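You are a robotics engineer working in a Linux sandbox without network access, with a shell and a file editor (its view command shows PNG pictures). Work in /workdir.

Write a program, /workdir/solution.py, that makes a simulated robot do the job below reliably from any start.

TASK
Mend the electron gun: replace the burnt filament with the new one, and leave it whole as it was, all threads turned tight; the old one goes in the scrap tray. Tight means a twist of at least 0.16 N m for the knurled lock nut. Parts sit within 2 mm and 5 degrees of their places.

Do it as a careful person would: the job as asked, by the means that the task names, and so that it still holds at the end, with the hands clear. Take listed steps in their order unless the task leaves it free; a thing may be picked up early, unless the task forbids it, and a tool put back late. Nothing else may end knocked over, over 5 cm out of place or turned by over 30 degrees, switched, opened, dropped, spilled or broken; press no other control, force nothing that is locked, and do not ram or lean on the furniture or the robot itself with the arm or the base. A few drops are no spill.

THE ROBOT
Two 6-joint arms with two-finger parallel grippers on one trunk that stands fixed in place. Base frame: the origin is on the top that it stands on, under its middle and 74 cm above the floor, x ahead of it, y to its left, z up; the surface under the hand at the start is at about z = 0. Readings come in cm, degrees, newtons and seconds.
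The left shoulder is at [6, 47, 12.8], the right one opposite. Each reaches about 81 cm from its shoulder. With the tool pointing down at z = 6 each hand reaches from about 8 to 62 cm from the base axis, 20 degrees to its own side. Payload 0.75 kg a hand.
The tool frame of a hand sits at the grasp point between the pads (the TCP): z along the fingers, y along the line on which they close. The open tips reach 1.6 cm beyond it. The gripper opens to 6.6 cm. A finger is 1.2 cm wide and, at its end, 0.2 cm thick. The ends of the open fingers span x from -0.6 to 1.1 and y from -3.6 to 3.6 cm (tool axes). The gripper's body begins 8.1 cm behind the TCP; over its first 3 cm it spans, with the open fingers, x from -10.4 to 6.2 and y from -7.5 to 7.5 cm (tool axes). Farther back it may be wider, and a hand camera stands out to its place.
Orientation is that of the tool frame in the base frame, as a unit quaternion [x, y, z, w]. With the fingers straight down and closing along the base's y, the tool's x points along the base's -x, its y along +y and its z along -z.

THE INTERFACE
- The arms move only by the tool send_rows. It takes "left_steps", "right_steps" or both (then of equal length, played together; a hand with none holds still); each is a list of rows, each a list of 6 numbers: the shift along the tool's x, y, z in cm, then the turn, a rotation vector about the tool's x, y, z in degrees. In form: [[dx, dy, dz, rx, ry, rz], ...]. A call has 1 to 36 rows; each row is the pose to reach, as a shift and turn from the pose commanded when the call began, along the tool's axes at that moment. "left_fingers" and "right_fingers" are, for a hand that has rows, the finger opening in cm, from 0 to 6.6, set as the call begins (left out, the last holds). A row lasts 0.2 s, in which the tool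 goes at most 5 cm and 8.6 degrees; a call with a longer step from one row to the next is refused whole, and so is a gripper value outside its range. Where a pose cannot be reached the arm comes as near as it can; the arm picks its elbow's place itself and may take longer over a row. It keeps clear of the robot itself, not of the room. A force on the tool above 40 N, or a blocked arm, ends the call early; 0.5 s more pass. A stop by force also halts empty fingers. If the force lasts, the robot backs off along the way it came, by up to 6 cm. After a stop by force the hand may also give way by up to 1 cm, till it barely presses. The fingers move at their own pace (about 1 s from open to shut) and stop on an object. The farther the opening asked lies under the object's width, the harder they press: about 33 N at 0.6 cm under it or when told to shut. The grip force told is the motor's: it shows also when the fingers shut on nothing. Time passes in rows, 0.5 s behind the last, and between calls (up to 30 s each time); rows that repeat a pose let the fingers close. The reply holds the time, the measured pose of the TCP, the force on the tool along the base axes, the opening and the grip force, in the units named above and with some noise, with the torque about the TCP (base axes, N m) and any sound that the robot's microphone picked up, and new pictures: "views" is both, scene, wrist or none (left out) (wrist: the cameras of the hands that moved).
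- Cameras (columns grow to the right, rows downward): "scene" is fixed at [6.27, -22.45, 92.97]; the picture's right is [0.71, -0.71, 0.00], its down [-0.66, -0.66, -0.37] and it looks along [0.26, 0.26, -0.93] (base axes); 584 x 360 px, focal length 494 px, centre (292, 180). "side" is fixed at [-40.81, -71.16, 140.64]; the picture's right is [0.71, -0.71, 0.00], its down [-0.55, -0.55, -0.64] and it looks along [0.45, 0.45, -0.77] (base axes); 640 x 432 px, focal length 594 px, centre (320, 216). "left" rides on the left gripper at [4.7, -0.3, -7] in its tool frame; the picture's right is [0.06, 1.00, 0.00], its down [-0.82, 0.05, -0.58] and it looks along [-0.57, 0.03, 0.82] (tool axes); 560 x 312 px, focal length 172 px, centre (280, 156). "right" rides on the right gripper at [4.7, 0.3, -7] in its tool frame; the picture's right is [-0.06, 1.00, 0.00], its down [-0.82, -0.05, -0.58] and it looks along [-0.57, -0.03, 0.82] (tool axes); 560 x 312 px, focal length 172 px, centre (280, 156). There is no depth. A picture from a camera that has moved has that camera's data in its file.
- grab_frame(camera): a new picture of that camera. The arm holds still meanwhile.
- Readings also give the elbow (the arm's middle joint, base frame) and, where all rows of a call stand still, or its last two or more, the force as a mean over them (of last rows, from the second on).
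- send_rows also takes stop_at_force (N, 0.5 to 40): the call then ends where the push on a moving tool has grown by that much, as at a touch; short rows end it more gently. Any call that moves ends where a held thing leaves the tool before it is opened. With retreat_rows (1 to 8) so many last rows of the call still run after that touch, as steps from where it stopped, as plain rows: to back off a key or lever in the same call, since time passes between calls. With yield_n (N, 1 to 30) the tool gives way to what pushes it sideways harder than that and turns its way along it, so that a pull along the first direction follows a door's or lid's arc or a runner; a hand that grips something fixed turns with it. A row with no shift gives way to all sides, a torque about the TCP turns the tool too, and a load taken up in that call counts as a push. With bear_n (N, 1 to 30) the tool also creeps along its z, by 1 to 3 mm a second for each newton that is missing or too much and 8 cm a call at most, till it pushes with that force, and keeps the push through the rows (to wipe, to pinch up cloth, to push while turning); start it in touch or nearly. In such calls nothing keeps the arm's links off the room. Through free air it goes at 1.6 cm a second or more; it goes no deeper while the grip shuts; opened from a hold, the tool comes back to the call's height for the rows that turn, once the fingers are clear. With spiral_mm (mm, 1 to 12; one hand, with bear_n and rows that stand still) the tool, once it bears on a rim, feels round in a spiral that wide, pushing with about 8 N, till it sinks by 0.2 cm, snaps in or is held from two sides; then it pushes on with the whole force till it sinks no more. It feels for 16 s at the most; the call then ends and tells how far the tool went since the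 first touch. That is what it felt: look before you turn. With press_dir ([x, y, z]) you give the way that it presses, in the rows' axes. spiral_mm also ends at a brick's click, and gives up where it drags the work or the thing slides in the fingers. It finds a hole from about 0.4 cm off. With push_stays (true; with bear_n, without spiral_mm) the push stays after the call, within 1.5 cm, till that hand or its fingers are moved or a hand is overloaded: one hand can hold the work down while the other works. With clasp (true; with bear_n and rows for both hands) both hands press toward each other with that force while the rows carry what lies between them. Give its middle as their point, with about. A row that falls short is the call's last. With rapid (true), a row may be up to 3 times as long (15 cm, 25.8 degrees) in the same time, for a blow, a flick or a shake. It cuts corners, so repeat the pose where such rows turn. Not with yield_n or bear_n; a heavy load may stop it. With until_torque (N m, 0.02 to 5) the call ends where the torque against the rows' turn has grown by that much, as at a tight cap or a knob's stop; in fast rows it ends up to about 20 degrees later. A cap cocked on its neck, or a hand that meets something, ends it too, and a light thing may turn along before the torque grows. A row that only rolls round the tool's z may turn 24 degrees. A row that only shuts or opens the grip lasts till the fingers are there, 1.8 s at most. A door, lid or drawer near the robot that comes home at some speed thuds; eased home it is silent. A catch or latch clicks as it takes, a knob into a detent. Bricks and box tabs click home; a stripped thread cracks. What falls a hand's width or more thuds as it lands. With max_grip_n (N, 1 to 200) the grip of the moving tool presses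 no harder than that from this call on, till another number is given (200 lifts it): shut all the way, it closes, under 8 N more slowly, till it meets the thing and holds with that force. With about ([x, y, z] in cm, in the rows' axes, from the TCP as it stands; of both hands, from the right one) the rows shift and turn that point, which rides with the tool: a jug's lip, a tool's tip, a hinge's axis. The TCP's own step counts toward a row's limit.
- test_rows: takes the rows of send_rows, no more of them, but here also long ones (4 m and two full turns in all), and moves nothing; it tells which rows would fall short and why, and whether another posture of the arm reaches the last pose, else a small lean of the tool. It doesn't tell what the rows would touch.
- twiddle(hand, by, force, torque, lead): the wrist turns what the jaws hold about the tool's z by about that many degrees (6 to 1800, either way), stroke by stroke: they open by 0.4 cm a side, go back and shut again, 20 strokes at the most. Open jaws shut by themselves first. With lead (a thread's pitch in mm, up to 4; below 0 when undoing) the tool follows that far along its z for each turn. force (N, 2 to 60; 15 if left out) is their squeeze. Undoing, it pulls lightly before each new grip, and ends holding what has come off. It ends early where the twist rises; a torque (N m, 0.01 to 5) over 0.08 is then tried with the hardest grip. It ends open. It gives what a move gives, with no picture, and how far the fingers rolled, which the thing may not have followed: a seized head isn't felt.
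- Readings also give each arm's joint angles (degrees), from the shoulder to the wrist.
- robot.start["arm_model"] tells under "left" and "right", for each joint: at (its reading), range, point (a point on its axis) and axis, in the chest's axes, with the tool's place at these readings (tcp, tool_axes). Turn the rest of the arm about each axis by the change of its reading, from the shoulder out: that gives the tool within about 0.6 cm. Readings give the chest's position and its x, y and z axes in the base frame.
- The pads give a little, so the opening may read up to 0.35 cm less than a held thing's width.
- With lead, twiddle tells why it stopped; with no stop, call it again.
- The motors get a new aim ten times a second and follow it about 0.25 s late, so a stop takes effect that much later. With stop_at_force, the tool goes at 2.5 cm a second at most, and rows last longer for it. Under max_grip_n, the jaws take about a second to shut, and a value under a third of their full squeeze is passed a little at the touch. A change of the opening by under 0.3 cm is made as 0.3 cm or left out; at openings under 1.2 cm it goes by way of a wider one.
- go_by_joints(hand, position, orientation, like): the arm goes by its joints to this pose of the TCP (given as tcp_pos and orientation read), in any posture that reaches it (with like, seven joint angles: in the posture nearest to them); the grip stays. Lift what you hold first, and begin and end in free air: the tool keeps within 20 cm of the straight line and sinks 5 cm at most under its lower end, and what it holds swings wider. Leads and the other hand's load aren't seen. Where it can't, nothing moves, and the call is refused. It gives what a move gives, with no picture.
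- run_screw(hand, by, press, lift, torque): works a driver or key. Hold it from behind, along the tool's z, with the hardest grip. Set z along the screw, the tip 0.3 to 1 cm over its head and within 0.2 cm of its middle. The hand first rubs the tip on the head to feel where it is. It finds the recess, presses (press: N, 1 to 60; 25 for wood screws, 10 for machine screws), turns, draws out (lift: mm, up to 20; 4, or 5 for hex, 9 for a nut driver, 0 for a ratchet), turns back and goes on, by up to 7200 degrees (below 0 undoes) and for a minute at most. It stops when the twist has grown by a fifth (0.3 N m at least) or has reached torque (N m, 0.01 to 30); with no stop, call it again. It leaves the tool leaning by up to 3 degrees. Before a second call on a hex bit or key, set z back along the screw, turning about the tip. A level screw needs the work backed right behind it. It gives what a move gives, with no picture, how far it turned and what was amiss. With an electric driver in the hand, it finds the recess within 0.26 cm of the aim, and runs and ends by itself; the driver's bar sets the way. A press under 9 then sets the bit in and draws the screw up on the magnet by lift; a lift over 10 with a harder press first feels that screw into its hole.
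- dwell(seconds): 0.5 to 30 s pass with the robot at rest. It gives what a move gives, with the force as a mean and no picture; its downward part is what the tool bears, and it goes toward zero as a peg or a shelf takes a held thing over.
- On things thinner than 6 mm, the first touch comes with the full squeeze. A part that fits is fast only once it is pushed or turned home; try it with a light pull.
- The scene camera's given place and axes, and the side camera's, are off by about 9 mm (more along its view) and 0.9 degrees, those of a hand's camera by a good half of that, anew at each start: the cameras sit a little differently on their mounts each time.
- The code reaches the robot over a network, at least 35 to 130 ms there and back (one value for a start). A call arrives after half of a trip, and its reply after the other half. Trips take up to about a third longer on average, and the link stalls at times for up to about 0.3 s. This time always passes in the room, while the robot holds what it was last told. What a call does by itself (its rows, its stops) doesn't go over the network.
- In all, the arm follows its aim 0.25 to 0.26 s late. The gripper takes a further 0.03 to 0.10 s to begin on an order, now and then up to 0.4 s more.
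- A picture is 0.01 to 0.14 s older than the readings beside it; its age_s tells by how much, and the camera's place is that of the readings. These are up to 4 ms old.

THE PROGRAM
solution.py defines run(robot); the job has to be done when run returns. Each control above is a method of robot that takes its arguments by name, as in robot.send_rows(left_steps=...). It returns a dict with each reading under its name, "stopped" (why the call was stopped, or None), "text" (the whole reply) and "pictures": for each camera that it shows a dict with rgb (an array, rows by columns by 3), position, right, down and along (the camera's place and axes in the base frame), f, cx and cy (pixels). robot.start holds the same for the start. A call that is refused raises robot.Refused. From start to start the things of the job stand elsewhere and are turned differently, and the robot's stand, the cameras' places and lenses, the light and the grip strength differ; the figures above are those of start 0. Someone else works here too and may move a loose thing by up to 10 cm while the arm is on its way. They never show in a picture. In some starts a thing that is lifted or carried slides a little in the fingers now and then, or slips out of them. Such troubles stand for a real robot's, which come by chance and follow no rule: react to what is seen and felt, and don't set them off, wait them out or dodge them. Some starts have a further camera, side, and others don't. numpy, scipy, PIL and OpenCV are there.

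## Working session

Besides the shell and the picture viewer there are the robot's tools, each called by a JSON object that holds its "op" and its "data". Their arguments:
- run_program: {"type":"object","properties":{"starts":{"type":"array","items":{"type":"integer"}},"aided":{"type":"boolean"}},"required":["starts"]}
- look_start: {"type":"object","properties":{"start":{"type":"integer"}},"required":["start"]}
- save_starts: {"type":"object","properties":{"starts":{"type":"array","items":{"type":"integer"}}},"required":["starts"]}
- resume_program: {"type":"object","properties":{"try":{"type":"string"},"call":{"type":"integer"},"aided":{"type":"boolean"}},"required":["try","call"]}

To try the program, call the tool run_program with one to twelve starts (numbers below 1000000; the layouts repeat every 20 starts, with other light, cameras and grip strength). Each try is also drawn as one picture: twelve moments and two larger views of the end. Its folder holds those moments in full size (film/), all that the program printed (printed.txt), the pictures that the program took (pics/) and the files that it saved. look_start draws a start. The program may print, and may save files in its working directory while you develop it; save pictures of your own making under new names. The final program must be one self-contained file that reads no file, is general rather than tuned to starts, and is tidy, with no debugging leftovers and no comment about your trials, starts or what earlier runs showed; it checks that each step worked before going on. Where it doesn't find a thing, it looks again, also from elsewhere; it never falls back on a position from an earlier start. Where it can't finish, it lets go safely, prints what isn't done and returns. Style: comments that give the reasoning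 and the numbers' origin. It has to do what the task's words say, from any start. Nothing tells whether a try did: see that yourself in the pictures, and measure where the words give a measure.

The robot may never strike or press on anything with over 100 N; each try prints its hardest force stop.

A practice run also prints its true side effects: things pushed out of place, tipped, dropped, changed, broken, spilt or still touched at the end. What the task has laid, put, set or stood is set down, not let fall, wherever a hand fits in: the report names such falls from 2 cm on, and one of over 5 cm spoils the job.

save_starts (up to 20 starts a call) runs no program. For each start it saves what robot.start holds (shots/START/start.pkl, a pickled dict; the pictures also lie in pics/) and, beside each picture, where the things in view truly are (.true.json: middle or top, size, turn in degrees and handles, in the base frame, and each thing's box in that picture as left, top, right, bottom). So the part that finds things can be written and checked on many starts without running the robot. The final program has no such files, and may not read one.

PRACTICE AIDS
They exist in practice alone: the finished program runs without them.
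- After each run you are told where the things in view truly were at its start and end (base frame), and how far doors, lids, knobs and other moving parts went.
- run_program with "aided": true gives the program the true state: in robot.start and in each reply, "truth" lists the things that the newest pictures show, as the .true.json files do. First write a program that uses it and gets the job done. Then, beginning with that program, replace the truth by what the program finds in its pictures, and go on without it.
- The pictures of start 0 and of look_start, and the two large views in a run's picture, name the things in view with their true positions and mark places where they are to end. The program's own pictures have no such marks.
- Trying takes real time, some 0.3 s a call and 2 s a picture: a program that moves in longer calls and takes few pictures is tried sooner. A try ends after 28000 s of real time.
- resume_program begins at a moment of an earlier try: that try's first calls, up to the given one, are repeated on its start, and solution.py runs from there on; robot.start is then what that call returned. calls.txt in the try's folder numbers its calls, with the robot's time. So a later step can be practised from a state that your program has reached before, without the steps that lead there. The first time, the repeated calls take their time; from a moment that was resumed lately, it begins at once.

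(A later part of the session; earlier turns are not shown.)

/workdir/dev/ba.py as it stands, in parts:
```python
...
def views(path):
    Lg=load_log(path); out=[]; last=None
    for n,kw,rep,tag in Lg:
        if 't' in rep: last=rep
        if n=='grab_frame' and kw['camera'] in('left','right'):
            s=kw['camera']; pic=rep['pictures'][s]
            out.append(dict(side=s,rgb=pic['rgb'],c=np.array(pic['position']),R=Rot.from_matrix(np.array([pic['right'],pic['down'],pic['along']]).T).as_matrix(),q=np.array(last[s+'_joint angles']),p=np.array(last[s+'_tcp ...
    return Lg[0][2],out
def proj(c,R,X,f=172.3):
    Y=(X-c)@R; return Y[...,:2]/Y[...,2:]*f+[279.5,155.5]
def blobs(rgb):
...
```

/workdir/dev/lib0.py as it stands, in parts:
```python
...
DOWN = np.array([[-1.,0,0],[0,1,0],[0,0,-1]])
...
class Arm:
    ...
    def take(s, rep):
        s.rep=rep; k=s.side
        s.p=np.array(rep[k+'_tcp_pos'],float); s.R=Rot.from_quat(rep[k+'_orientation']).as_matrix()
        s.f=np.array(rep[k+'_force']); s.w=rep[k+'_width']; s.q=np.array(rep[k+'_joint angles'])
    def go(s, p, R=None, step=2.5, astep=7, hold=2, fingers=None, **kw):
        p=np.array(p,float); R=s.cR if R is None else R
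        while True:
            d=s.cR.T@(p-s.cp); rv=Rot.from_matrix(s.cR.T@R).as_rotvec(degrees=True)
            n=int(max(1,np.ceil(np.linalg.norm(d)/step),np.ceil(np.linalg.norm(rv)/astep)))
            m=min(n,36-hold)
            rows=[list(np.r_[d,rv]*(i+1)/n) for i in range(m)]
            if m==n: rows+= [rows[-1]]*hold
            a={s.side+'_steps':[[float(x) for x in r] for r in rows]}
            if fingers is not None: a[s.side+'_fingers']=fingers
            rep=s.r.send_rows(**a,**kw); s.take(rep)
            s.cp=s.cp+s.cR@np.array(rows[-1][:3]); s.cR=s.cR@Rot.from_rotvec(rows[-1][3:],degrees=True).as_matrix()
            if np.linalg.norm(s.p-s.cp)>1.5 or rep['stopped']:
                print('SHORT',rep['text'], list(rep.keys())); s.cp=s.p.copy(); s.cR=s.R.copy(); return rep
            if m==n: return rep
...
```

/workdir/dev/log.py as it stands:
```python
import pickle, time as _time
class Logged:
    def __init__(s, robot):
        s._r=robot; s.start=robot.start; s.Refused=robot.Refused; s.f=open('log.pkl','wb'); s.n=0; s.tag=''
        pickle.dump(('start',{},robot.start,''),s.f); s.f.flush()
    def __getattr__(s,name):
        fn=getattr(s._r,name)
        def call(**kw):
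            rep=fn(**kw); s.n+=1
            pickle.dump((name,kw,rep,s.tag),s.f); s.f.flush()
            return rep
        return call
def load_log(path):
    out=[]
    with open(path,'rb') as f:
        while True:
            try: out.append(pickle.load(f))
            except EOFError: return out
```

```bash
cd /workdir; cat > dev/ba2.py <<'E'
from ba import *
import itertools,pickle
def run_ba(V,G=(23,-.5),verbose=True):
    sift=cv2.SIFT_create(contrastThreshold=0.02)
    F=[]
    for side in('left','right'):
        ims=[v['rgb'].max(2) for v in V if v['side']==side]
        if not ims: continue
        m=ndi.binary_dilation(np.percentile(ims,85,axis=0)<55,iterations=6)
        for v in V:
            if v['side']==side: v['mask']=(~m).astype(np.uint8)*255
    for v in V:
        g=cv2.cvtColor(v['rgb'],cv2.COLOR_RGB2GRAY)
        k,d=sift.detectAndCompute(g,v['mask']); F.append((np.array([x.pt for x in k])-0.25,d))
    par={}
    def find(a):
        while par.setdefault(a,a)!=a: a=par[a]
        return a
    bf=cv2.BFMatcher(); K=np.array([[172.3,0,279.5],[0,172.3,155.5],[0,0,1]])
    for i,j in itertools.combinations(range(len(V)),2):
        ms=[a for a,b in bf.knnMatch(F[i][1],F[j][1],k=2) if a.distance<0.65*b.distance]
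        if len(ms)<15: continue
        a=F[i][0][[m.queryIdx for m in ms]]; b=F[j][0][[m.trainIdx for m in ms]]
        E,inl=cv2.findEssentialMat(a,b,K,cv2.RANSAC,0.999,0.7)
        if inl is None or inl.sum()<15: continue
        for m,ok in zip(ms,inl.ravel()):
            if ok: par[find((i,m.queryIdx))]=find((j,m.trainIdx))
    tr={}
    for a in list(par): tr.setdefault(find(a),[]).append(a)
    X=[];obs=[]
    for t in tr.values():
        ids=[a[0] for a in t]; t=[a for a in t if ids.count(a[0])==1]
        if len(t)<4: continue
        sd=max(('left','right'),key=lambda s:sum(V[i]['side']==s for i,k in t))
        A=np.zeros((3,3));b=np.zeros(3)
        for i,k in t:
            if V[i]['side']!=sd: continue
            d=V[i]['R']@np.r_[(F[i][0][k]-[279.5,155.5])/172.3,1]; d/=np.linalg.norm(d); M=np.eye(3)-np.outer(d,d); A+=M;b+=M@V[i]['c']
        if np.linalg.eigvalsh(A)[0]<0.01: continue
        x=np.linalg.solve(A,b)
        e=[np.linalg.norm(proj(V[i]['c'],V[i]['R'],x)-F[i][0][k]) for i,k in t]
        if np.median(e)>15 or x[2]<-5: continue
        obs+=[(i,len(X),*F[i][0][k]) for (i,k),ee in zip(t,e) if ee<35]; X.append(x)
    sg=np.array([[a,b] for a in(-1,1) for b in(-1,1)]); sobs=[]
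    for i,v in enumerate(V):
        B=blobs(v['rgb']); P=proj(v['c'],v['R'],np.c_[sg*[3.75,5.25]+G,[1.3]*4])
        if not len(B): continue
        best=max(((sum(np.exp(-np.linalg.norm(P[:,None]+o-B[None,:,:2],axis=2).min(1)**2/72))-np.linalg.norm(o)/60,tuple(o)) for o in (B[None,:,:2]-P[:,None]).reshape(-1,2)))
        d=np.linalg.norm(P[:,None]+best[1]-B[None,:,:2],axis=2)
        if np.linalg.norm(best[1])<25: sobs+=[(i,k,*B[d[k].argmin(),:2]) for k in range(4) if d[k].min()<10]
    X=np.array(X);obs=np.array(obs);sobs=np.array(sobs);n=len(V)
    print(len(X),len(obs),len(sobs))
    C0=np.array([v['c'] for v in V]);R0=np.array([v['R'] for v in V])
    def unpack(x): return x[:6*n].reshape(n,6),x[6*n:6*n+6],x[6*n+6:].reshape(-1,3)
    def res(x):
        c,g,P=unpack(x); C=C0+c[:,:3]; R=Rot.from_rotvec(c[:,3:]/57.3).as_matrix()@R0
        def pr(i,Xw):
            Y=np.einsum('ni,nij->nj',Xw-C[i],R[i]); u=Y[:,:2]/Y[:,2:]
            return u*(1+g[3]*.01*(u**2).sum(1,keepdims=True))*(172.3+g[2])+[279.5+g[4],155.5+g[5]]
        i=obs[:,0].astype(int); r1=pr(i,P[obs[:,1].astype(int)])-obs[:,2:]
        S=np.c_[sg*g[:2]+G,[1.3]*4]
        r2=pr(sobs[:,0].astype(int),S[sobs[:,1].astype(int)])-sobs[:,2:]
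        return np.r_[r1.ravel(),2*r2.ravel(),(c*[.1,.1,.1,.02,.02,.02]).ravel(),(g[1]-5.25)*100]
    x=np.r_[np.zeros(6*n),3.75,5.25,0,0,0,0,X.ravel()]
    for it in range(3):
        m=2*len(obs)+2*len(sobs)+6*n+1; Sp=lil_matrix((m,len(x)),dtype=int)
        for r,o in enumerate(np.r_[obs,sobs]):
            i=int(o[0]); Sp[2*r:2*r+2,6*i:6*i+6]=1; Sp[2*r:2*r+2,6*n:6*n+6]=1
            if r<len(obs): k=6*n+6+3*int(o[1]); Sp[2*r:2*r+2,k:k+3]=1
        for k in range(6*n): Sp[m-1-6*n+k,k]=1
        Sp[m-1,6*n+1]=1
        from scipy.optimize._numdiff import approx_derivative, group_columns
        from scipy.sparse import diags, identity
        from scipy.sparse.linalg import spsolve
        Sp=Sp.tocsc(); gr=group_columns(Sp)
        for k in range(12):
            r=res(x); J=approx_derivative(res,x,method='2-point',abs_step=1e-5,sparsity=(Sp,gr)); sc=[3,.7,.4][it]
            w=1/np.sqrt(1+(r/sc)**2); w[-6*n-1:]=1; J=diags(w)@J; H=(J.T@J).tocsc()
            x=x-spsolve(H+identity(len(x))*1e-3,J.T@(w*r))
        r=res(x); e=np.linalg.norm(r[:2*len(obs)].reshape(-1,2),axis=1); es=np.linalg.norm(r[2*len(obs):2*len(obs)+2*len(sobs)].reshape(-1,2),axis=1)/2
        print(np.median(e),np.median(es),unpack(x)[1].round(3))
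        obs=obs[e<[4,1.5,1.5][it]]; sobs=sobs[es<[4,1.5,1.5][it]]
    c,g,P=unpack(x)
    for i,v in enumerate(V):
        v['ct']=v['c']+c[i,:3]; v['Rc']=Rot.from_rotvec(c[i,3:]/57.3).as_matrix()@v['R']; v['n']=((obs[:,0]==i).sum(),(sobs[:,0]==i).sum())
        if verbose: print(i,v['side'][0],c[i].round(2),*v['n'],v['q'])
    return P
if __name__=='__main__':
    st,V=views('runs/004_start0/log.pkl'); V=V[:56]
    P=run_ba(V); pickle.dump((st,V,P),open('/tmp/ba4.pkl','wb'))
E
time python3 dev/ba2.py
```

```text
323 4120 147
0.3136249090921532 0.15178992712449332 [ 3.832  5.25  -2.224 -0.218 -0.527 -1.456]
0.24777091016751326 0.09305587737007015 [ 3.826  5.25  -0.073  0.063 -0.391 -0.157]
0.2119194939690598 0.07883245854540655 [ 3.827  5.25   0.01   0.075 -0.281 -0.067]
0 r [ 0.13 -0.11 -0.06 -0.94 -0.08 -0.79] 108 4 [69.8 28.3  0.  66.3 -0.1 85.5 69.7]
1 r [ 0.14 -0.09  0.01 -0.94 -0.05 -0.94] 92 4 [69.8 28.5  0.  54.7 -0.1 96.9 69.7]
2 r [ 0.15 -0.09  0.   -0.93 -0.05 -0.85] 92 4 [73.3 27.4  0.  63.3 -0.2 90.  73. ]
3 r [ 0.14 -0.04 -0.03 -0.96 -0.02 -0.91] 78 3 [71.3 35.6  0.  51.9 -0.2 92.6 71.2]
4 r [ 0.14 -0.13 -0.07 -0.89 -0.05 -0.75] 96 4 [70.2 29.7  0.  65.2 -0.2 85.9 70.1]
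5 r [ 0.13 -0.14 -0.04 -0.94 -0.02 -0.74] 98 3 [68.4 20.9  0.  77.  -0.2 82.7 68.3]
6 r [ 0.14 -0.09 -0.03 -0.94 -0.   -0.8 ] 103 4 [69.9 27.7  0.  67.1 -0.2 85.2 69.7]
7 r [ 0.2  -0.12  0.01 -0.92  0.05 -0.9 ] 121 3 [66.8 30.7  0.  54.4 -0.2 94.9 66.8]
8 r [ 0.14 -0.1  -0.05 -0.93 -0.02 -0.75] 96 4 [69.9 29.8  0.  65.5 -0.2 85.5 69.7]
9 r [ 0.23 -0.14  0.01 -1.23 -0.23 -0.72] 47 3 [69.9 29.6  0.  65.6 -0.4 85.8 25.3]
10 r [ 0.88 -0.74  0.03  0.78  1.12 -0.78] 1 2 [ 69.9  29.5   0.   65.6  -0.4  85.6 -19.8]
11 r [ 0.19 -0.06 -0.08 -1.42 -0.42 -0.76] 49 3 [69.9 29.5  0.  65.6 -0.2 85.9 24.5]
12 r [ 0.15 -0.09 -0.05 -0.95 -0.04 -0.78] 95 4 [69.9 29.4  0.  65.7 -0.3 86.  69.7]
13 r [ 0.03 -0.05 -0.1  -0.55 -0.25 -0.74] 37 2 [ 69.9  29.4   0.   65.9  -0.4  85.2 114.7]
14 r [ 1.05 -0.68 -0.27  1.96  2.41 -0.61] 1 2 [ 69.9  29.3   0.   65.8  -0.4  85.7 159.8]
15 r [ 0.12 -0.1  -0.09 -0.94 -0.11 -0.79] 105 4 [69.9 29.2  0.  65.7 -0.4 85.6 70.4]
16 r [ 0.03 -0.1  -0.07 -1.26 -0.06 -0.62] 38 3 [64.8 33.1  0.  57.4 12.9 95.9 65.4]
17 r [ 0.22 -0.12  0.05 -0.56 -0.04 -0.85] 72 2 [ 75.8  26.2   0.   70.5 -15.   80.7  77.5]
18 r [ 0.13 -0.06 -0.11 -0.98  0.26 -0.44] 91 2 [67.9 19.4  0.  80.9  5.5 66.6 66.2]
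19 r [ 0.15 -0.09  0.03 -1.03 -0.32 -1.13] 102 3 [ 71.7  42.    0.   41.6  -5.2 110.3  70.6]
20 r [ 0.14 -0.11 -0.04 -0.93 -0.01 -0.83] 98 4 [70.3 29.6  0.  63.6 -0.4 87.6 70.1]
21 r [ 0.18 -0.22  0.   -0.98  0.08 -0.65] 78 3 [65.2 10.7  0.  91.7 -0.2 78.  65.1]
22 r [ 0.12 -0.19 -0.09 -1.02  0.07 -0.46] 17 2 [ 65.2  15.    0.  101.9  -0.2  62.2  65.1]
23 r [ 0.14 -0.17 -0.06 -1.12 -0.59 -0.98] 0 1 [ 65.2  15.3   0.  102.3  -0.4  61.9  -4.4]
24 r [ 0.13 -0.14 -0.11 -1.31 -0.32 -1.17] 0 1 [ 62.    9.7   0.  114.   -0.4  56.5  -7.7]
25 r [ 0.15 -0.23  0.01 -1.    0.04 -0.66] 64 3 [63.8  6.5  0.  96.2 -0.1 78.  63.4]
26 r [ 0.09 -0.07 -0.1  -0.92  0.   -1.14] 85 3 [ 72.3  53.9   0.   16.   -0.1 110.3  71.9]
27 r [ 0.15 -0.11 -0.02 -1.06  0.18 -0.95] 55 3 [ 60.4  43.9   0.   29.6   9.1 111.5  63.9]
28 l [ 1.38  0.12 -0.6   3.08  1.15 -1.28] 96 3 [70.2 30.7  0.  62.3 -0.4 87.2 70.1]
29 l [ 1.4   0.11 -0.51  3.    1.22 -1.22] 105 4 [70.2 31.5  0.  49.5 -0.4 99.1 70.1]
30 l [ 1.41  0.13 -0.58  3.12  1.03 -1.26] 82 3 [73.6 29.8  0.  59.8 -0.5 91.3 73.4]
31 l [ 1.37  0.16 -0.56  3.04  1.25 -1.3 ] 79 2 [69.4 25.3  0.  70.8 -0.5 84.7 69.5]
32 l [ 1.38  0.14 -0.59  3.09  1.15 -1.3 ] 100 3 [70.3 30.5  0.  62.9 -0.5 86.8 70.2]
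33 l [ 1.4   0.09 -0.6   3.13  1.1  -1.21] 102 3 [71.7 42.1  0.  40.4 -0.5 97.8 71.5]
34 l [ 1.38  0.16 -0.6   3.02  1.16 -1.29] 90 2 [70.7 32.3  0.  61.4 -0.5 87.2 70.7]
35 l [ 1.4   0.09 -0.51  3.04  1.42 -1.21] 62 2 [67.5 34.3  0.  48.6 -0.5 97.3 67.5]
36 l [ 1.39  0.15 -0.58  3.1   1.21 -1.29] 110 2 [70.2 32.1  0.  61.7 -0.5 87.1 70.2]
37 l [ 1.53  0.55 -0.74  2.84  1.   -1.21] 38 1 [ 70.2  32.    0.   61.8  -0.5  87.2 115. ]
38 l [ 0.42  1.34 -0.79  1.68 -2.1  -1.51] 3 1 [ 70.3  32.    0.   61.8  -0.5  87.1 160.4]
39 l [ 1.57  0.49 -0.75  2.96  1.11 -1.21] 34 1 [ 70.3  31.9   0.   62.   -0.3  87.2 115.7]
40 l [ 1.37  0.16 -0.61  3.01  1.14 -1.32] 97 3 [70.3 31.8  0.  62.1 -0.3 87.2 70.5]
41 l [ 0.97 -0.06 -0.47  3.39  1.12 -1.27] 57 3 [70.3 31.7  0.  62.1 -0.5 87.2 25.7]
42 l [ 0.6  -0.53 -0.44  5.45  1.13 -1.19] 2 2 [ 70.3  31.7   0.   62.1  -0.4  87.2 -19.4]
43 l [ 1.4   0.13 -0.57  3.12  1.21 -1.3 ] 93 3 [70.3 31.6  0.  62.1 -0.3 87.  69.9]
44 l [ 1.16  0.17 -0.6   2.39  1.29 -1.88] 34 3 [65.2 35.6  0.  53.2 13.1 97.6 66. ]
45 l [ 1.65  0.21 -0.35  3.36  1.06 -0.64] 81 2 [ 76.   28.4   0.   67.1 -15.1  82.   77.6]
46 l [ 1.39  0.28 -0.47  3.01  1.48 -0.75] 86 1 [ 72.5  46.3   0.   34.   -5.3 114.1  71. ]
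47 l [ 1.31 -0.04 -0.64  3.03  0.94 -1.73] 96 3 [68.5 21.3  0.  78.3  5.2 67.4 67.1]
48 l [ 1.36  0.12 -0.56  3.04  1.19 -1.27] 94 3 [70.1 30.5  0.  60.7 -0.2 89.1 70.4]
49 l [ 1.31  0.26 -0.57  2.77  1.33 -1.43] 49 2 [66.  12.2  0.  89.8 -0.3 78.6 66.3]
50 l [ 1.4  -0.44  0.06  3.79  2.46 -0.39] 10 0 [66.  17.   0.  99.6 -0.3 62.8 66.1]
51 l [ 0.01  0.32 -0.24  2.6   0.57  0.84] 0 1 [65.9 17.   0.  99.7 -0.5 63.  -3.8]
52 l [-0.11  0.52 -0.15  3.29  0.2  -0.19] 0 2 [ 62.8  11.6   0.  111.2  -0.5  57.7  -7. ]
53 l [ 1.25  0.22 -0.51  2.85  1.46 -1.32] 49 2 [64.2  8.2  0.  94.  -0.1 78.8 64.1]
54 l [ 1.28  0.44 -1.73  5.1   1.77 -1.14] 113 2 [ 72.2  53.6   0.   16.9  -0.3 109.9  72. ]
55 l [ 1.06  0.39 -0.74  2.76  1.33 -1.57] 63 4 [ 61.3  48.9   0.   17.9  10.1 117.4  65.6]
real	0m25.213s
user	0m26.700s
sys	0m0.579s
```

```bash
cd /workdir; cat > dev/fit1.py <<'E'
from ba import *
st,V,P=pickle.load(open('/tmp/ba4.pkl','rb'))
def axes(side,q):
    m=st['arm_model'][side]; R=np.eye(3); t=np.zeros(3); out=[]
    for j in range(7):
        ax=np.array(m['axis'][j]); 
        if not ax.any(): continue
        ax=ax/np.linalg.norm(ax); pj=np.array(m['point'][j])
        out.append((R@ax,R@pj+t+[0,0,12.8]))
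        Rj=Rot.from_rotvec(ax*np.radians(q[j]-m['at'][j])).as_matrix()
        t=t+R@(pj-Rj@pj); R=R@Rj
    return out
for side in('right','left'):
  for mode in ('off','off+sag','off+base','const'):
    W=[v for v in V if v['side']==side and v['n'][0]>30 and v['ct'][2]>0 and np.abs(v['ct']-v['c'])[2]<1.2]
    A=[];b=[]
    for v in W:
        ax=axes(side,v['q']); cols=[]
        for a,p in ax: cols.append(np.r_[np.cross(a,v['c']-p)/57.3,a] if mode!='const' else np.zeros(6))
        for k in range(3): cols.append(np.r_[v['Rt'][:,k],0,0,0])
        for k in range(3): cols.append(np.r_[0,0,0,v['Rt'][:,k]])
        cols.append(np.r_[v['c']-[23,-.5,1.3],0,0,0]/100)
        if mode=='off+sag':
            for j in (1,2,3,4):
                a,p=ax[j]; tq=sum(m*np.cross(x-p,[0,0,-1])@a for m,x in [(0.8,v['p']-v['Rt'][:,2]*12)]+([(.6,ax[3][1])] if j<=2 else [])+([(.8,ax[2][1])] if j<=1 else []))/10
                cols.append(cols[j]*tq)
        if mode in('off+base','const'):
            for k in range(3): cols.append(np.eye(6)[k])
            for k in range(3): cols.append(np.r_[np.cross(np.eye(3)[k],v['c']-(ax[0][1] if mode!='const' else v['p']))/57.3,np.eye(3)[k]])
        A.append(np.array(cols).T); b.append(np.r_[v['ct']-v['c'],Rot.from_matrix(v['Rc']@v['R'].T).as_rotvec(degrees=True)])
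    A=np.array(A);b=np.array(b); w=np.array([1/.02]*3+[1/.05]*3)
    M=(A*w[:,None]).reshape(-1,A.shape[2]); y=(b*w).ravel()
    x=np.linalg.solve(M.T@M+np.eye(M.shape[1])*.5,M.T@y); r=b-A@x
    print(side,mode,x.round(2),'rms',r.std(0).round(3))
E
cd /workdir; python3 dev/fit1.py
```

```text
right off [ 0.07  0.38 -0.48 -0.89  0.64  0.28 -0.06 -0.1   0.19  0.13  0.62  0.63  1.32] rms [0.024 0.024 0.029 0.055 0.056 0.023]
right off+sag [ 0.07  0.5  -0.31 -0.89  0.64  0.28 -0.06 -0.11  0.17  0.12  0.61  0.63  1.34 -0.01 -0.05 -0.06  0.01] rms [0.024 0.023 0.027 0.056 0.057 0.022]
right off+base [ 0.06  0.19 -0.3  -0.92  0.61  0.31 -0.04 -0.13  0.25  0.1   0.58  0.66  1.13  0.06  0.07  0.1  -0.06  0.09  0.06] rms [0.019 0.023 0.027 0.053 0.056 0.023]
right const [ 0.    0.    0.    0.    0.    0.   -0.05 -0.12  0.27  0.13  0.63  1.1   1.01  0.21 -0.06  0.07 -0.81 -0.64  0.29] rms [0.023 0.027 0.044 0.052 0.069 0.123]
left off [-1.04  1.   -1.23 -0.45  3.25 -0.83 -0.58 -0.46  0.69 -0.06  0.55  1.5   1.46] rms [0.059 0.065 0.066 0.122 0.102 0.067]
left off+sag [-1.05  1.53  0.25 -0.43  3.29 -0.76 -0.58 -0.43  0.69 -0.01  0.51  1.58  1.65 -0.05 -0.44  0.08  0.88] rms [0.06  0.064 0.052 0.141 0.098 0.067]
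left off+base [-0.2  -0.79 -0.68 -0.65  3.49 -0.54 -0.46 -0.4   0.79  0.08  0.34  1.14  1.    0.56 -0.11 -0.05  0.99  0.76  0.2 ] rms [0.035 0.053 0.041 0.086 0.063 0.07 ]
left const [ 0.    0.    0.    0.    0.    0.   -0.41 -0.27  0.96 -0.18  0.44  1.89  0.38  0.88  0.81  0.26  2.85  0.75  0.59] rms [0.057 0.072 0.084 0.119 0.138 0.218]
```

```bash
cd /workdir; cat > dev/fit2.py <<'E'
from ba import *
Lg=load_log('runs/004_start0/log.pkl'); st=Lg[0][2]
J6=[0,1,3,4,5,6]
def fk(side,q):
    m=st['arm_model'][side]; R=np.eye(3); t=np.zeros(3); out=[]
    for k,j in enumerate(J6):
        ax=np.array(m['axis'][j]); ax=ax/np.linalg.norm(ax); pj=np.array(m['point'][j])
        out.append((R@ax,R@pj+t+[0,0,12.8]))
        Rj=Rot.from_rotvec(ax*np.radians(q[k]-m['at'][j])).as_matrix()
        t=t+R@(pj-Rj@pj); R=R@Rj
    p=R@m['tcp']+t+[0,0,12.8]
    return p,R@np.array(m['tool_axes']).T,np.array([np.r_[np.cross(a,p-x)/57.296,a] for a,x in out]).T
def ik(side,p,R,q):
    q=np.array(q,float)
    for i in range(10):
        a,B,J=fk(side,q); q+=np.linalg.solve(J,np.r_[p-a,Rot.from_matrix(R@B.T).as_rotvec(degrees=True)])
    return q
for side in('right','left'):
    cp,cR,_=fk(side,np.array(st['arm_model'][side]['at'])[J6]); D=[];T=[];qp=None
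    for n,kw,rep,tag in Lg[1:]:
        if n=='send_rows' and side+'_steps' in kw:
            if 'out of reach' in rep['text']: break
            r=np.array(kw[side+'_steps'][-1]); cp=cp+cR@r[:3]; cR=cR@Rot.from_rotvec(r[3:],degrees=True).as_matrix()
            q=np.array(rep[side+'_joint angles'])[J6]; qc=ik(side,cp,cR,q); J=fk(side,q)[2]
            tau=(J[:3].T*57.296/100)@rep.get(side+'_mean force',rep[side+'_force'])+J[3:].T@rep[side+'_ft_torque']
            D.append(qc-q);T.append(tau)
            if side=='right': print((qc-qp).round(1) if qp is not None else '',(qc-q).round(2),tau.round(2))
            qp=qc
    D=np.array(D);T=np.array(T)
    for j in range(6):
        k=np.polyfit(D[:,j],T[:,j],1); print(side,j,k.round(3),(T[:,j]-np.polyval(k,D[:,j])).std().round(3),D[:,j].min().round(2),D[:,j].max().round(2))
E
python3 dev/fit2.py
```

```text
 [ 0.03 -0.62  0.07 -0.06  0.13  0.22] [-0.23 -0.29 -2.86 -0.07 -2.01 -0.08]
[  6.2  14.8 -11.4  -0.   -3.4   6.2] [ 0.12  0.29 -0.47  0.14  0.05  0.11] [-0.11  1.14  3.29  0.01  2.29 -0.09]
[  0.    0.4 -12.1   0.   11.7   0. ] [ 0.12  0.46 -0.95  0.14  0.37  0.12] [-0.27  1.3   3.38 -0.05  2.44 -0.09]
[ 3.3 -2.9 10.4 -0.  -7.6  3.3] [-0.05 -1.3   0.89  0.24 -0.31  0.14] [-0.02 -0.71 -3.5   0.05 -2.68 -0.06]
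[ -2.2   9.6 -12.4   0.    2.8  -2.2] [-0.25  0.12 -0.1   0.24 -0.15 -0.25] [0.14 1.6  3.58 0.13 2.67 0.06]
[-1.1 -7.1 14.   0.  -6.9 -1.1] [-0.28 -1.11  0.63  0.24 -0.35 -0.29] [ 0.19 -0.41 -3.36  0.09 -2.65  0.05]
[-1.7 -8.2 11.3  0.  -3.  -1.7] [-0.2  -0.55  0.09  0.24 -0.17 -0.22] [ 0.16 -0.24 -2.97  0.08 -2.15  0.06]
[  1.7   8.2 -11.3  -0.    3.    1.7] [ 0.02  0.89 -1.27  0.24  0.35  0.11] [-0.18  1.1   3.21 -0.11  2.1  -0.06]
[ -3.2   2.8 -12.4   0.    9.6  -3.2] [-0.07  0.73 -0.97  0.24  0.21 -0.17] [-0.02  1.29  3.38 -0.01  2.49  0.06]
[ 3.2 -2.8 12.4 -0.  -9.6  3.2] [ 0.02 -1.21  0.33  0.24  0.05  0.11] [-0.16 -0.37 -3.34 -0.1  -2.64 -0.1 ]
[  0.   0.  -0.  -0.   0. -45.] [ 0.03 -1.    0.22  0.41 -0.22 -0.48] [-0.1   0.57 -0.84 -0.06 -0.98  0.06]
[  0.  -0.   0.  -0.  -0. -45.] [ 0.04 -0.9   0.23  0.38 -0.03 -0.37] [ 0.02  0.74 -0.47  0.04 -0.75  0.07]
[-0.  0. -0.  0.  0. 45.] [ 0.03 -0.9   0.22  0.21 -0.32  0.32] [-0.01  1.18  0.64 -0.11 -0.09 -0.11]
[-0. -0.  0.  0. -0. 45.] [ 0.02 -0.81  0.13  0.34 -0.45  0.11] [-0.12  0.66 -0.5  -0.03 -0.81 -0.07]
[-0. -0.  0. -0. -0. 45.] [ 0.02 -0.82 -0.04  0.44  0.3   0.11] [-0.05 -0.28 -2.46 -0.04 -1.94 -0.09]
[ 0. -0.  0. -0. -0. 45.] [ 0.02 -0.74  0.09  0.41 -0.23  0.01] [-0.07  0.95  0.11 -0.12 -0.33 -0.09]
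[ -0.    0.   -0.1   0.    0.1 -90. ] [ 0.02 -0.61  0.13  0.44 -0.05 -0.59] [-0.21  0.3  -1.55 -0.07 -1.46  0.09]
[-5.4  4.9 -8.8 13.6 10.4 -4.8] [-0.29  0.36 -0.37  0.72  0.02 -0.35] [ 0.77  1.13  3.31 -0.1   2.4   0.1 ]
[ 11.2  -8.3  13.9 -28.3 -15.4  12.6] [-0.07 -1.08  0.39  0.31 -0.22  0.12] [ 0.45 -0.35 -3.24 -0.14 -2.48 -0.05]
[ -8.1  -6.7  10.5  20.9 -14.1 -11.9] [-0.26 -1.01  0.49  0.73 -0.2  -0.48] [ 0.1  -0.09 -2.96  0.11 -2.14  0.02]
[  4.2  23.8 -39.8 -11.2  44.    4.8] [ 0.1   0.18 -0.03  0.27  0.13 -0.05] [-0.38  1.15  2.88  0.06  2.4  -0.03]
[ -1.9 -13.7  22.6   5.  -23.1  -0.7] [-0.38 -1.15  0.56  0.44 -0.23 -0.29] [ 0.21 -0.61 -3.43 -0.01 -2.65  0.02]
[ -4.9 -18.7  28.4   0.   -9.7  -4.9] [-0.19 -0.95  0.86  0.24 -0.33 -0.2 ] [ 0.17 -0.15 -2.7   0.07 -1.81  0.08]
[ -0.    5.8   9.9   0.  -15.8  -0. ] [-0.19  0.59  0.6   0.24 -0.32 -0.21] [ 0.07 -1.14 -1.09 -0.02 -0.16 -0.02]
[  0.    0.   -0.   -0.1   0.  -70. ] [-0.17  0.3   0.2   0.39  0.01 -0.67] [-0.1  -0.64 -0.29  0.11  0.03  0.12]
[-3.4 -6.3 11.5 -0.  -5.2 -3.4] [-0.36 -0.39  0.    0.39  0.18 -0.76] [ 0.21  0.12 -2.34  0.26 -1.49  0.12]
[  2.1  -3.3 -18.4   0.   21.7  72.1] [-0.05 -0.48 -0.6   0.14  0.36  0.24] [-0.13  1.29  1.2  -0.15  0.05 -0.05]
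right 0 [-1.13 -0.08] 0.163 -0.38 0.12
right 1 [0.513 0.565] 0.703 -1.3 0.89
right 2 [-3.842 -0.287] 1.587 -1.27 0.89
right 3 [ 0.079 -0.032] 0.096 -0.06 0.73
right 4 [ 3.53  -0.267] 1.685 -0.45 0.37
right 5 [-0.233 -0.035] 0.033 -0.76 0.32
left 0 [-0.62  -0.048] 0.241 -0.41 0.21
left 1 [0.712 0.782] 0.741 -1.52 0.42
left 2 [-4.288  0.33 ] 2.318 -0.73 0.8
left 3 [-0.038  0.019] 0.111 -0.07 0.84
left 4 [-1.367 -0.447] 2.223 -0.5 0.49
left 5 [-0.186 -0.024] 0.047 -0.75 0.35
```

```bash
cd /workdir; cat > /tmp/body.py <<'E'
def run(robot):
    robot=Logged(robot)
    A=Arm(robot,'right')
    def sh(tag):
        print(tag,'t',A.rep['t'],'e',(A.p-A.cp).round(2),'p',A.p,'dR',Rot.from_matrix(A.R@A.cR.T).as_rotvec(degrees=True).round(1),'f',A.f,A.rep['right_ft_torque'],'q',A.q[[0,1,3,4,5,6]])
    A.go([23,-12,14],DOWN); sh('go')
    for t in (.5,1,2,4,8):
        A.take(robot.dwell(seconds=t)); sh('dwell')
    for d,n in (([0,0,-.15],10),([0,0,.15],10),([.1,0,0],6),([-.1,0,0],6),([0,.1,0],8),([0,-.1,0],8)):
        for i in range(n):
            A.go(A.cp+d,hold=0); sh(str(d))
    A.go([23,-12,4],step=.5,hold=0); sh('slow')
    A.go([23,-12,3],step=.1,hold=0,fingers=2.5); sh('slow')
    for i in range(14):
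        A.go(A.cp+[0,0,-.3],step=.1,hold=0); sh('down')
    A.go(A.cp+[0,0,5]); sh('up')
    rep=A.go(A.cp+[0,0,-5],step=.3,stop_at_force=4); sh('stop'); print(rep['text'])
    A.go(A.cp+[0,0,3]); sh('up')
    A.go(A.cp+[0,0,-2.7],step=.3); sh('near')
    rep=robot.send_rows(right_steps=[[0]*6]*5,bear_n=5); A.take(rep); sh('bear')
    rep=robot.send_rows(right_steps=[[0]*6]*5,bear_n=15); A.take(rep); sh('bear'); print(rep['text'])
    rep=robot.send_rows(right_steps=[[0]*6]*2); A.take(rep); sh('still')
    A.go(A.cp+[0,0,3]); sh('up')
E
cat dev/lib0.py dev/log.py /tmp/body.py | sed 's/>1.5 or rep/>4 or rep/' > solution.py
```

```text
(no output)
```

{"op": "run_program", "data": {"starts": [0]}}

```text
start 0: the program ran to its end; ended at 98 s after 78 calls; force stops 1, the hardest at 44 N; side effects: none; picture: runs/005_start0/film.png
truly, at the start (base frame, cm): new filament middle [31.5, -6.7, 1.5], turned -143.0 degrees; dust cap middle [23.0, -0.5, 9.3], turned -90.0 degrees; knurled lock nut middle [23.0, -0.5, 7.3], turned -90.0 degrees; scrap top [36.1, 7.0, 0.4], turned -90.0 degrees; leaflet middle [55.2, -6.0, 13.3], turned -88.0 degrees; filament holder middle [24.0, 13.5, 0.8], turned -91.0 degrees; scrap tray middle [36.1, 7.0, 1.3], turned -90.0 degrees
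truly, at the end (base frame, cm): new filament middle [31.5, -6.7, 1.5], turned -143.0 degrees; dust cap middle [23.0, -0.5, 9.3], turned -90.0 degrees; knurled lock nut middle [23.0, -0.5, 7.3], turned -90.0 degrees; scrap top [36.1, 7.0, 0.4], turned -90.0 degrees; scrap tray middle [36.1, 7.0, 1.3], turned -90.0 degrees; filament holder middle [24.0, 13.5, 0.8], turned -91.0 degrees; leaflet middle [55.2, -6.0, 13.3], turned -88.0 degrees
eft_ft_torque: [-0.01, -0.03, 0.02]
left_width: 6.6
left_grip_force: 0.1
left_joint angles: [50.7, 11.3, 0.0, 66.8, -0.1, 103.3, 50.4]
left_elbow: [13.4, 37.91, 41.0]
right_tcp_pos: [23.28, -11.28, 1.77]
right_orientation: [-0.002, 1.0, 0.017, 0.008]
right_force: [0.2, 0.5, 2.6]
right_mean force: [0.18, 0.54, 2.74]
right_ft_torque: [-0.12, 0.01, -0.03]
right_width: 2.54
right_grip_force: 0.0
right_joint angles: [64.1, 17.8, 0.0, 108.7, 0.1, 51.5, 63.8]
right_elbow: [12.49, -33.68, 39.6]
right joints allow a turn about the tool's z of: [110.0, -240.0]
chest position: [-0.01, -0.0, 12.79]
chest axes: [[1.0, 0.0, 0.0], [0.0, 1.0, 0.0], [0.0, 0.0, 1.0]]
stops so far: 1, the hardest at 44 N
up t 89.1 e [-0.2  -0.32 -0.75] p [ 22.98 -11.88   3.65] dR [-0.8  0.5  0. ] f [-0.7 -0.4 -5.1] [0.09, -0.09, 0.0] q [ 64.1  15.6 107.6   0.1  56.5  63.8]
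near t 92.1 e [0.14 0.34 0.44] p [ 23.32 -11.22   2.14] dR [ 0.7 -0.3 -0. ] f [0.5 1.2 3.4] [-0.09, -0.01, 0.01] q [ 64.1  17.5 108.3   0.1  52.2  63.8]
bear t 93.7 e [0.17 0.43 0.02] p [ 23.35 -11.13   1.72] dR [ 0.9 -0.3  0. ] f [ 0.3  0.5 12.8] [-0.38, 0.21, -0.01] q [ 64.1  18.  108.4   0.2  51.4  63.8]
bear t 95.2 e [0.16 0.44 0.03] p [ 23.34 -11.12   1.73] dR [ 1.  -0.3 -0.1] f [-1.7 -1.7 18.6] [-0.53, 0.28, -0.07] q [ 64.1  18.  108.5   0.2  51.2  63.8]
t: 95.2
left_tcp_pos: [31.74, 15.58, 27.27]
left_orientation: [0.002, 1.0, 0.01, -0.007]
left_force: [0.0, 1.2, -0.1]
left_mean force: [-0.11, 0.16, -0.44]
left_ft_torque: [-0.03, -0.01, 0.04]
left_width: 6.6
left_grip_force: 0.1
left_joint angles: [50.7, 11.3, 0.0, 66.8, -0.1, 103.3, 50.4]
left_elbow: [13.4, 37.91, 41.0]
right_tcp_pos: [23.34, -11.12, 1.73]
right_orientation: [-0.001, 1.0, 0.019, 0.008]
right_force: [-1.7, -1.7, 18.6]
right_mean force: [-0.74, -0.88, 16.96]
right_ft_torque: [-0.53, 0.28, -0.07]
right_width: 2.62
right_grip_force: 2.9
right_joint angles: [64.1, 18.0, 0.0, 108.5, 0.2, 51.2, 63.8]
right_elbow: [12.48, -33.6, 39.53]
right joints allow a turn about the tool's z of: [110.0, -240.0]
chest position: [-0.01, -0.0, 12.79]
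chest axes: [[1.0, 0.0, 0.0001], [0.0, 1.0, -0.0001], [-0.0001, 0.0001, 1.0]]
stops so far: 1, the hardest at 44 N
still t 96.2 e [0.16 0.43 0.03] p [ 23.34 -11.13   1.73] dR [ 1.  -0.3 -0.1] f [-1.  -1.5 17.5] [-0.54, 0.32, -0.08] q [ 64.1  17.9 108.5   0.2  51.2  63.8]
up t 97.6 e [-0.1  -0.22 -1.79] p [ 23.08 -11.78   2.91] dR [-0.8  0.5  0. ] f [-0.7 -1.6 -5.2] [0.08, 0.01, -0.02] q [ 64.1  16.6 107.8   0.1  55.3  63.8]
```

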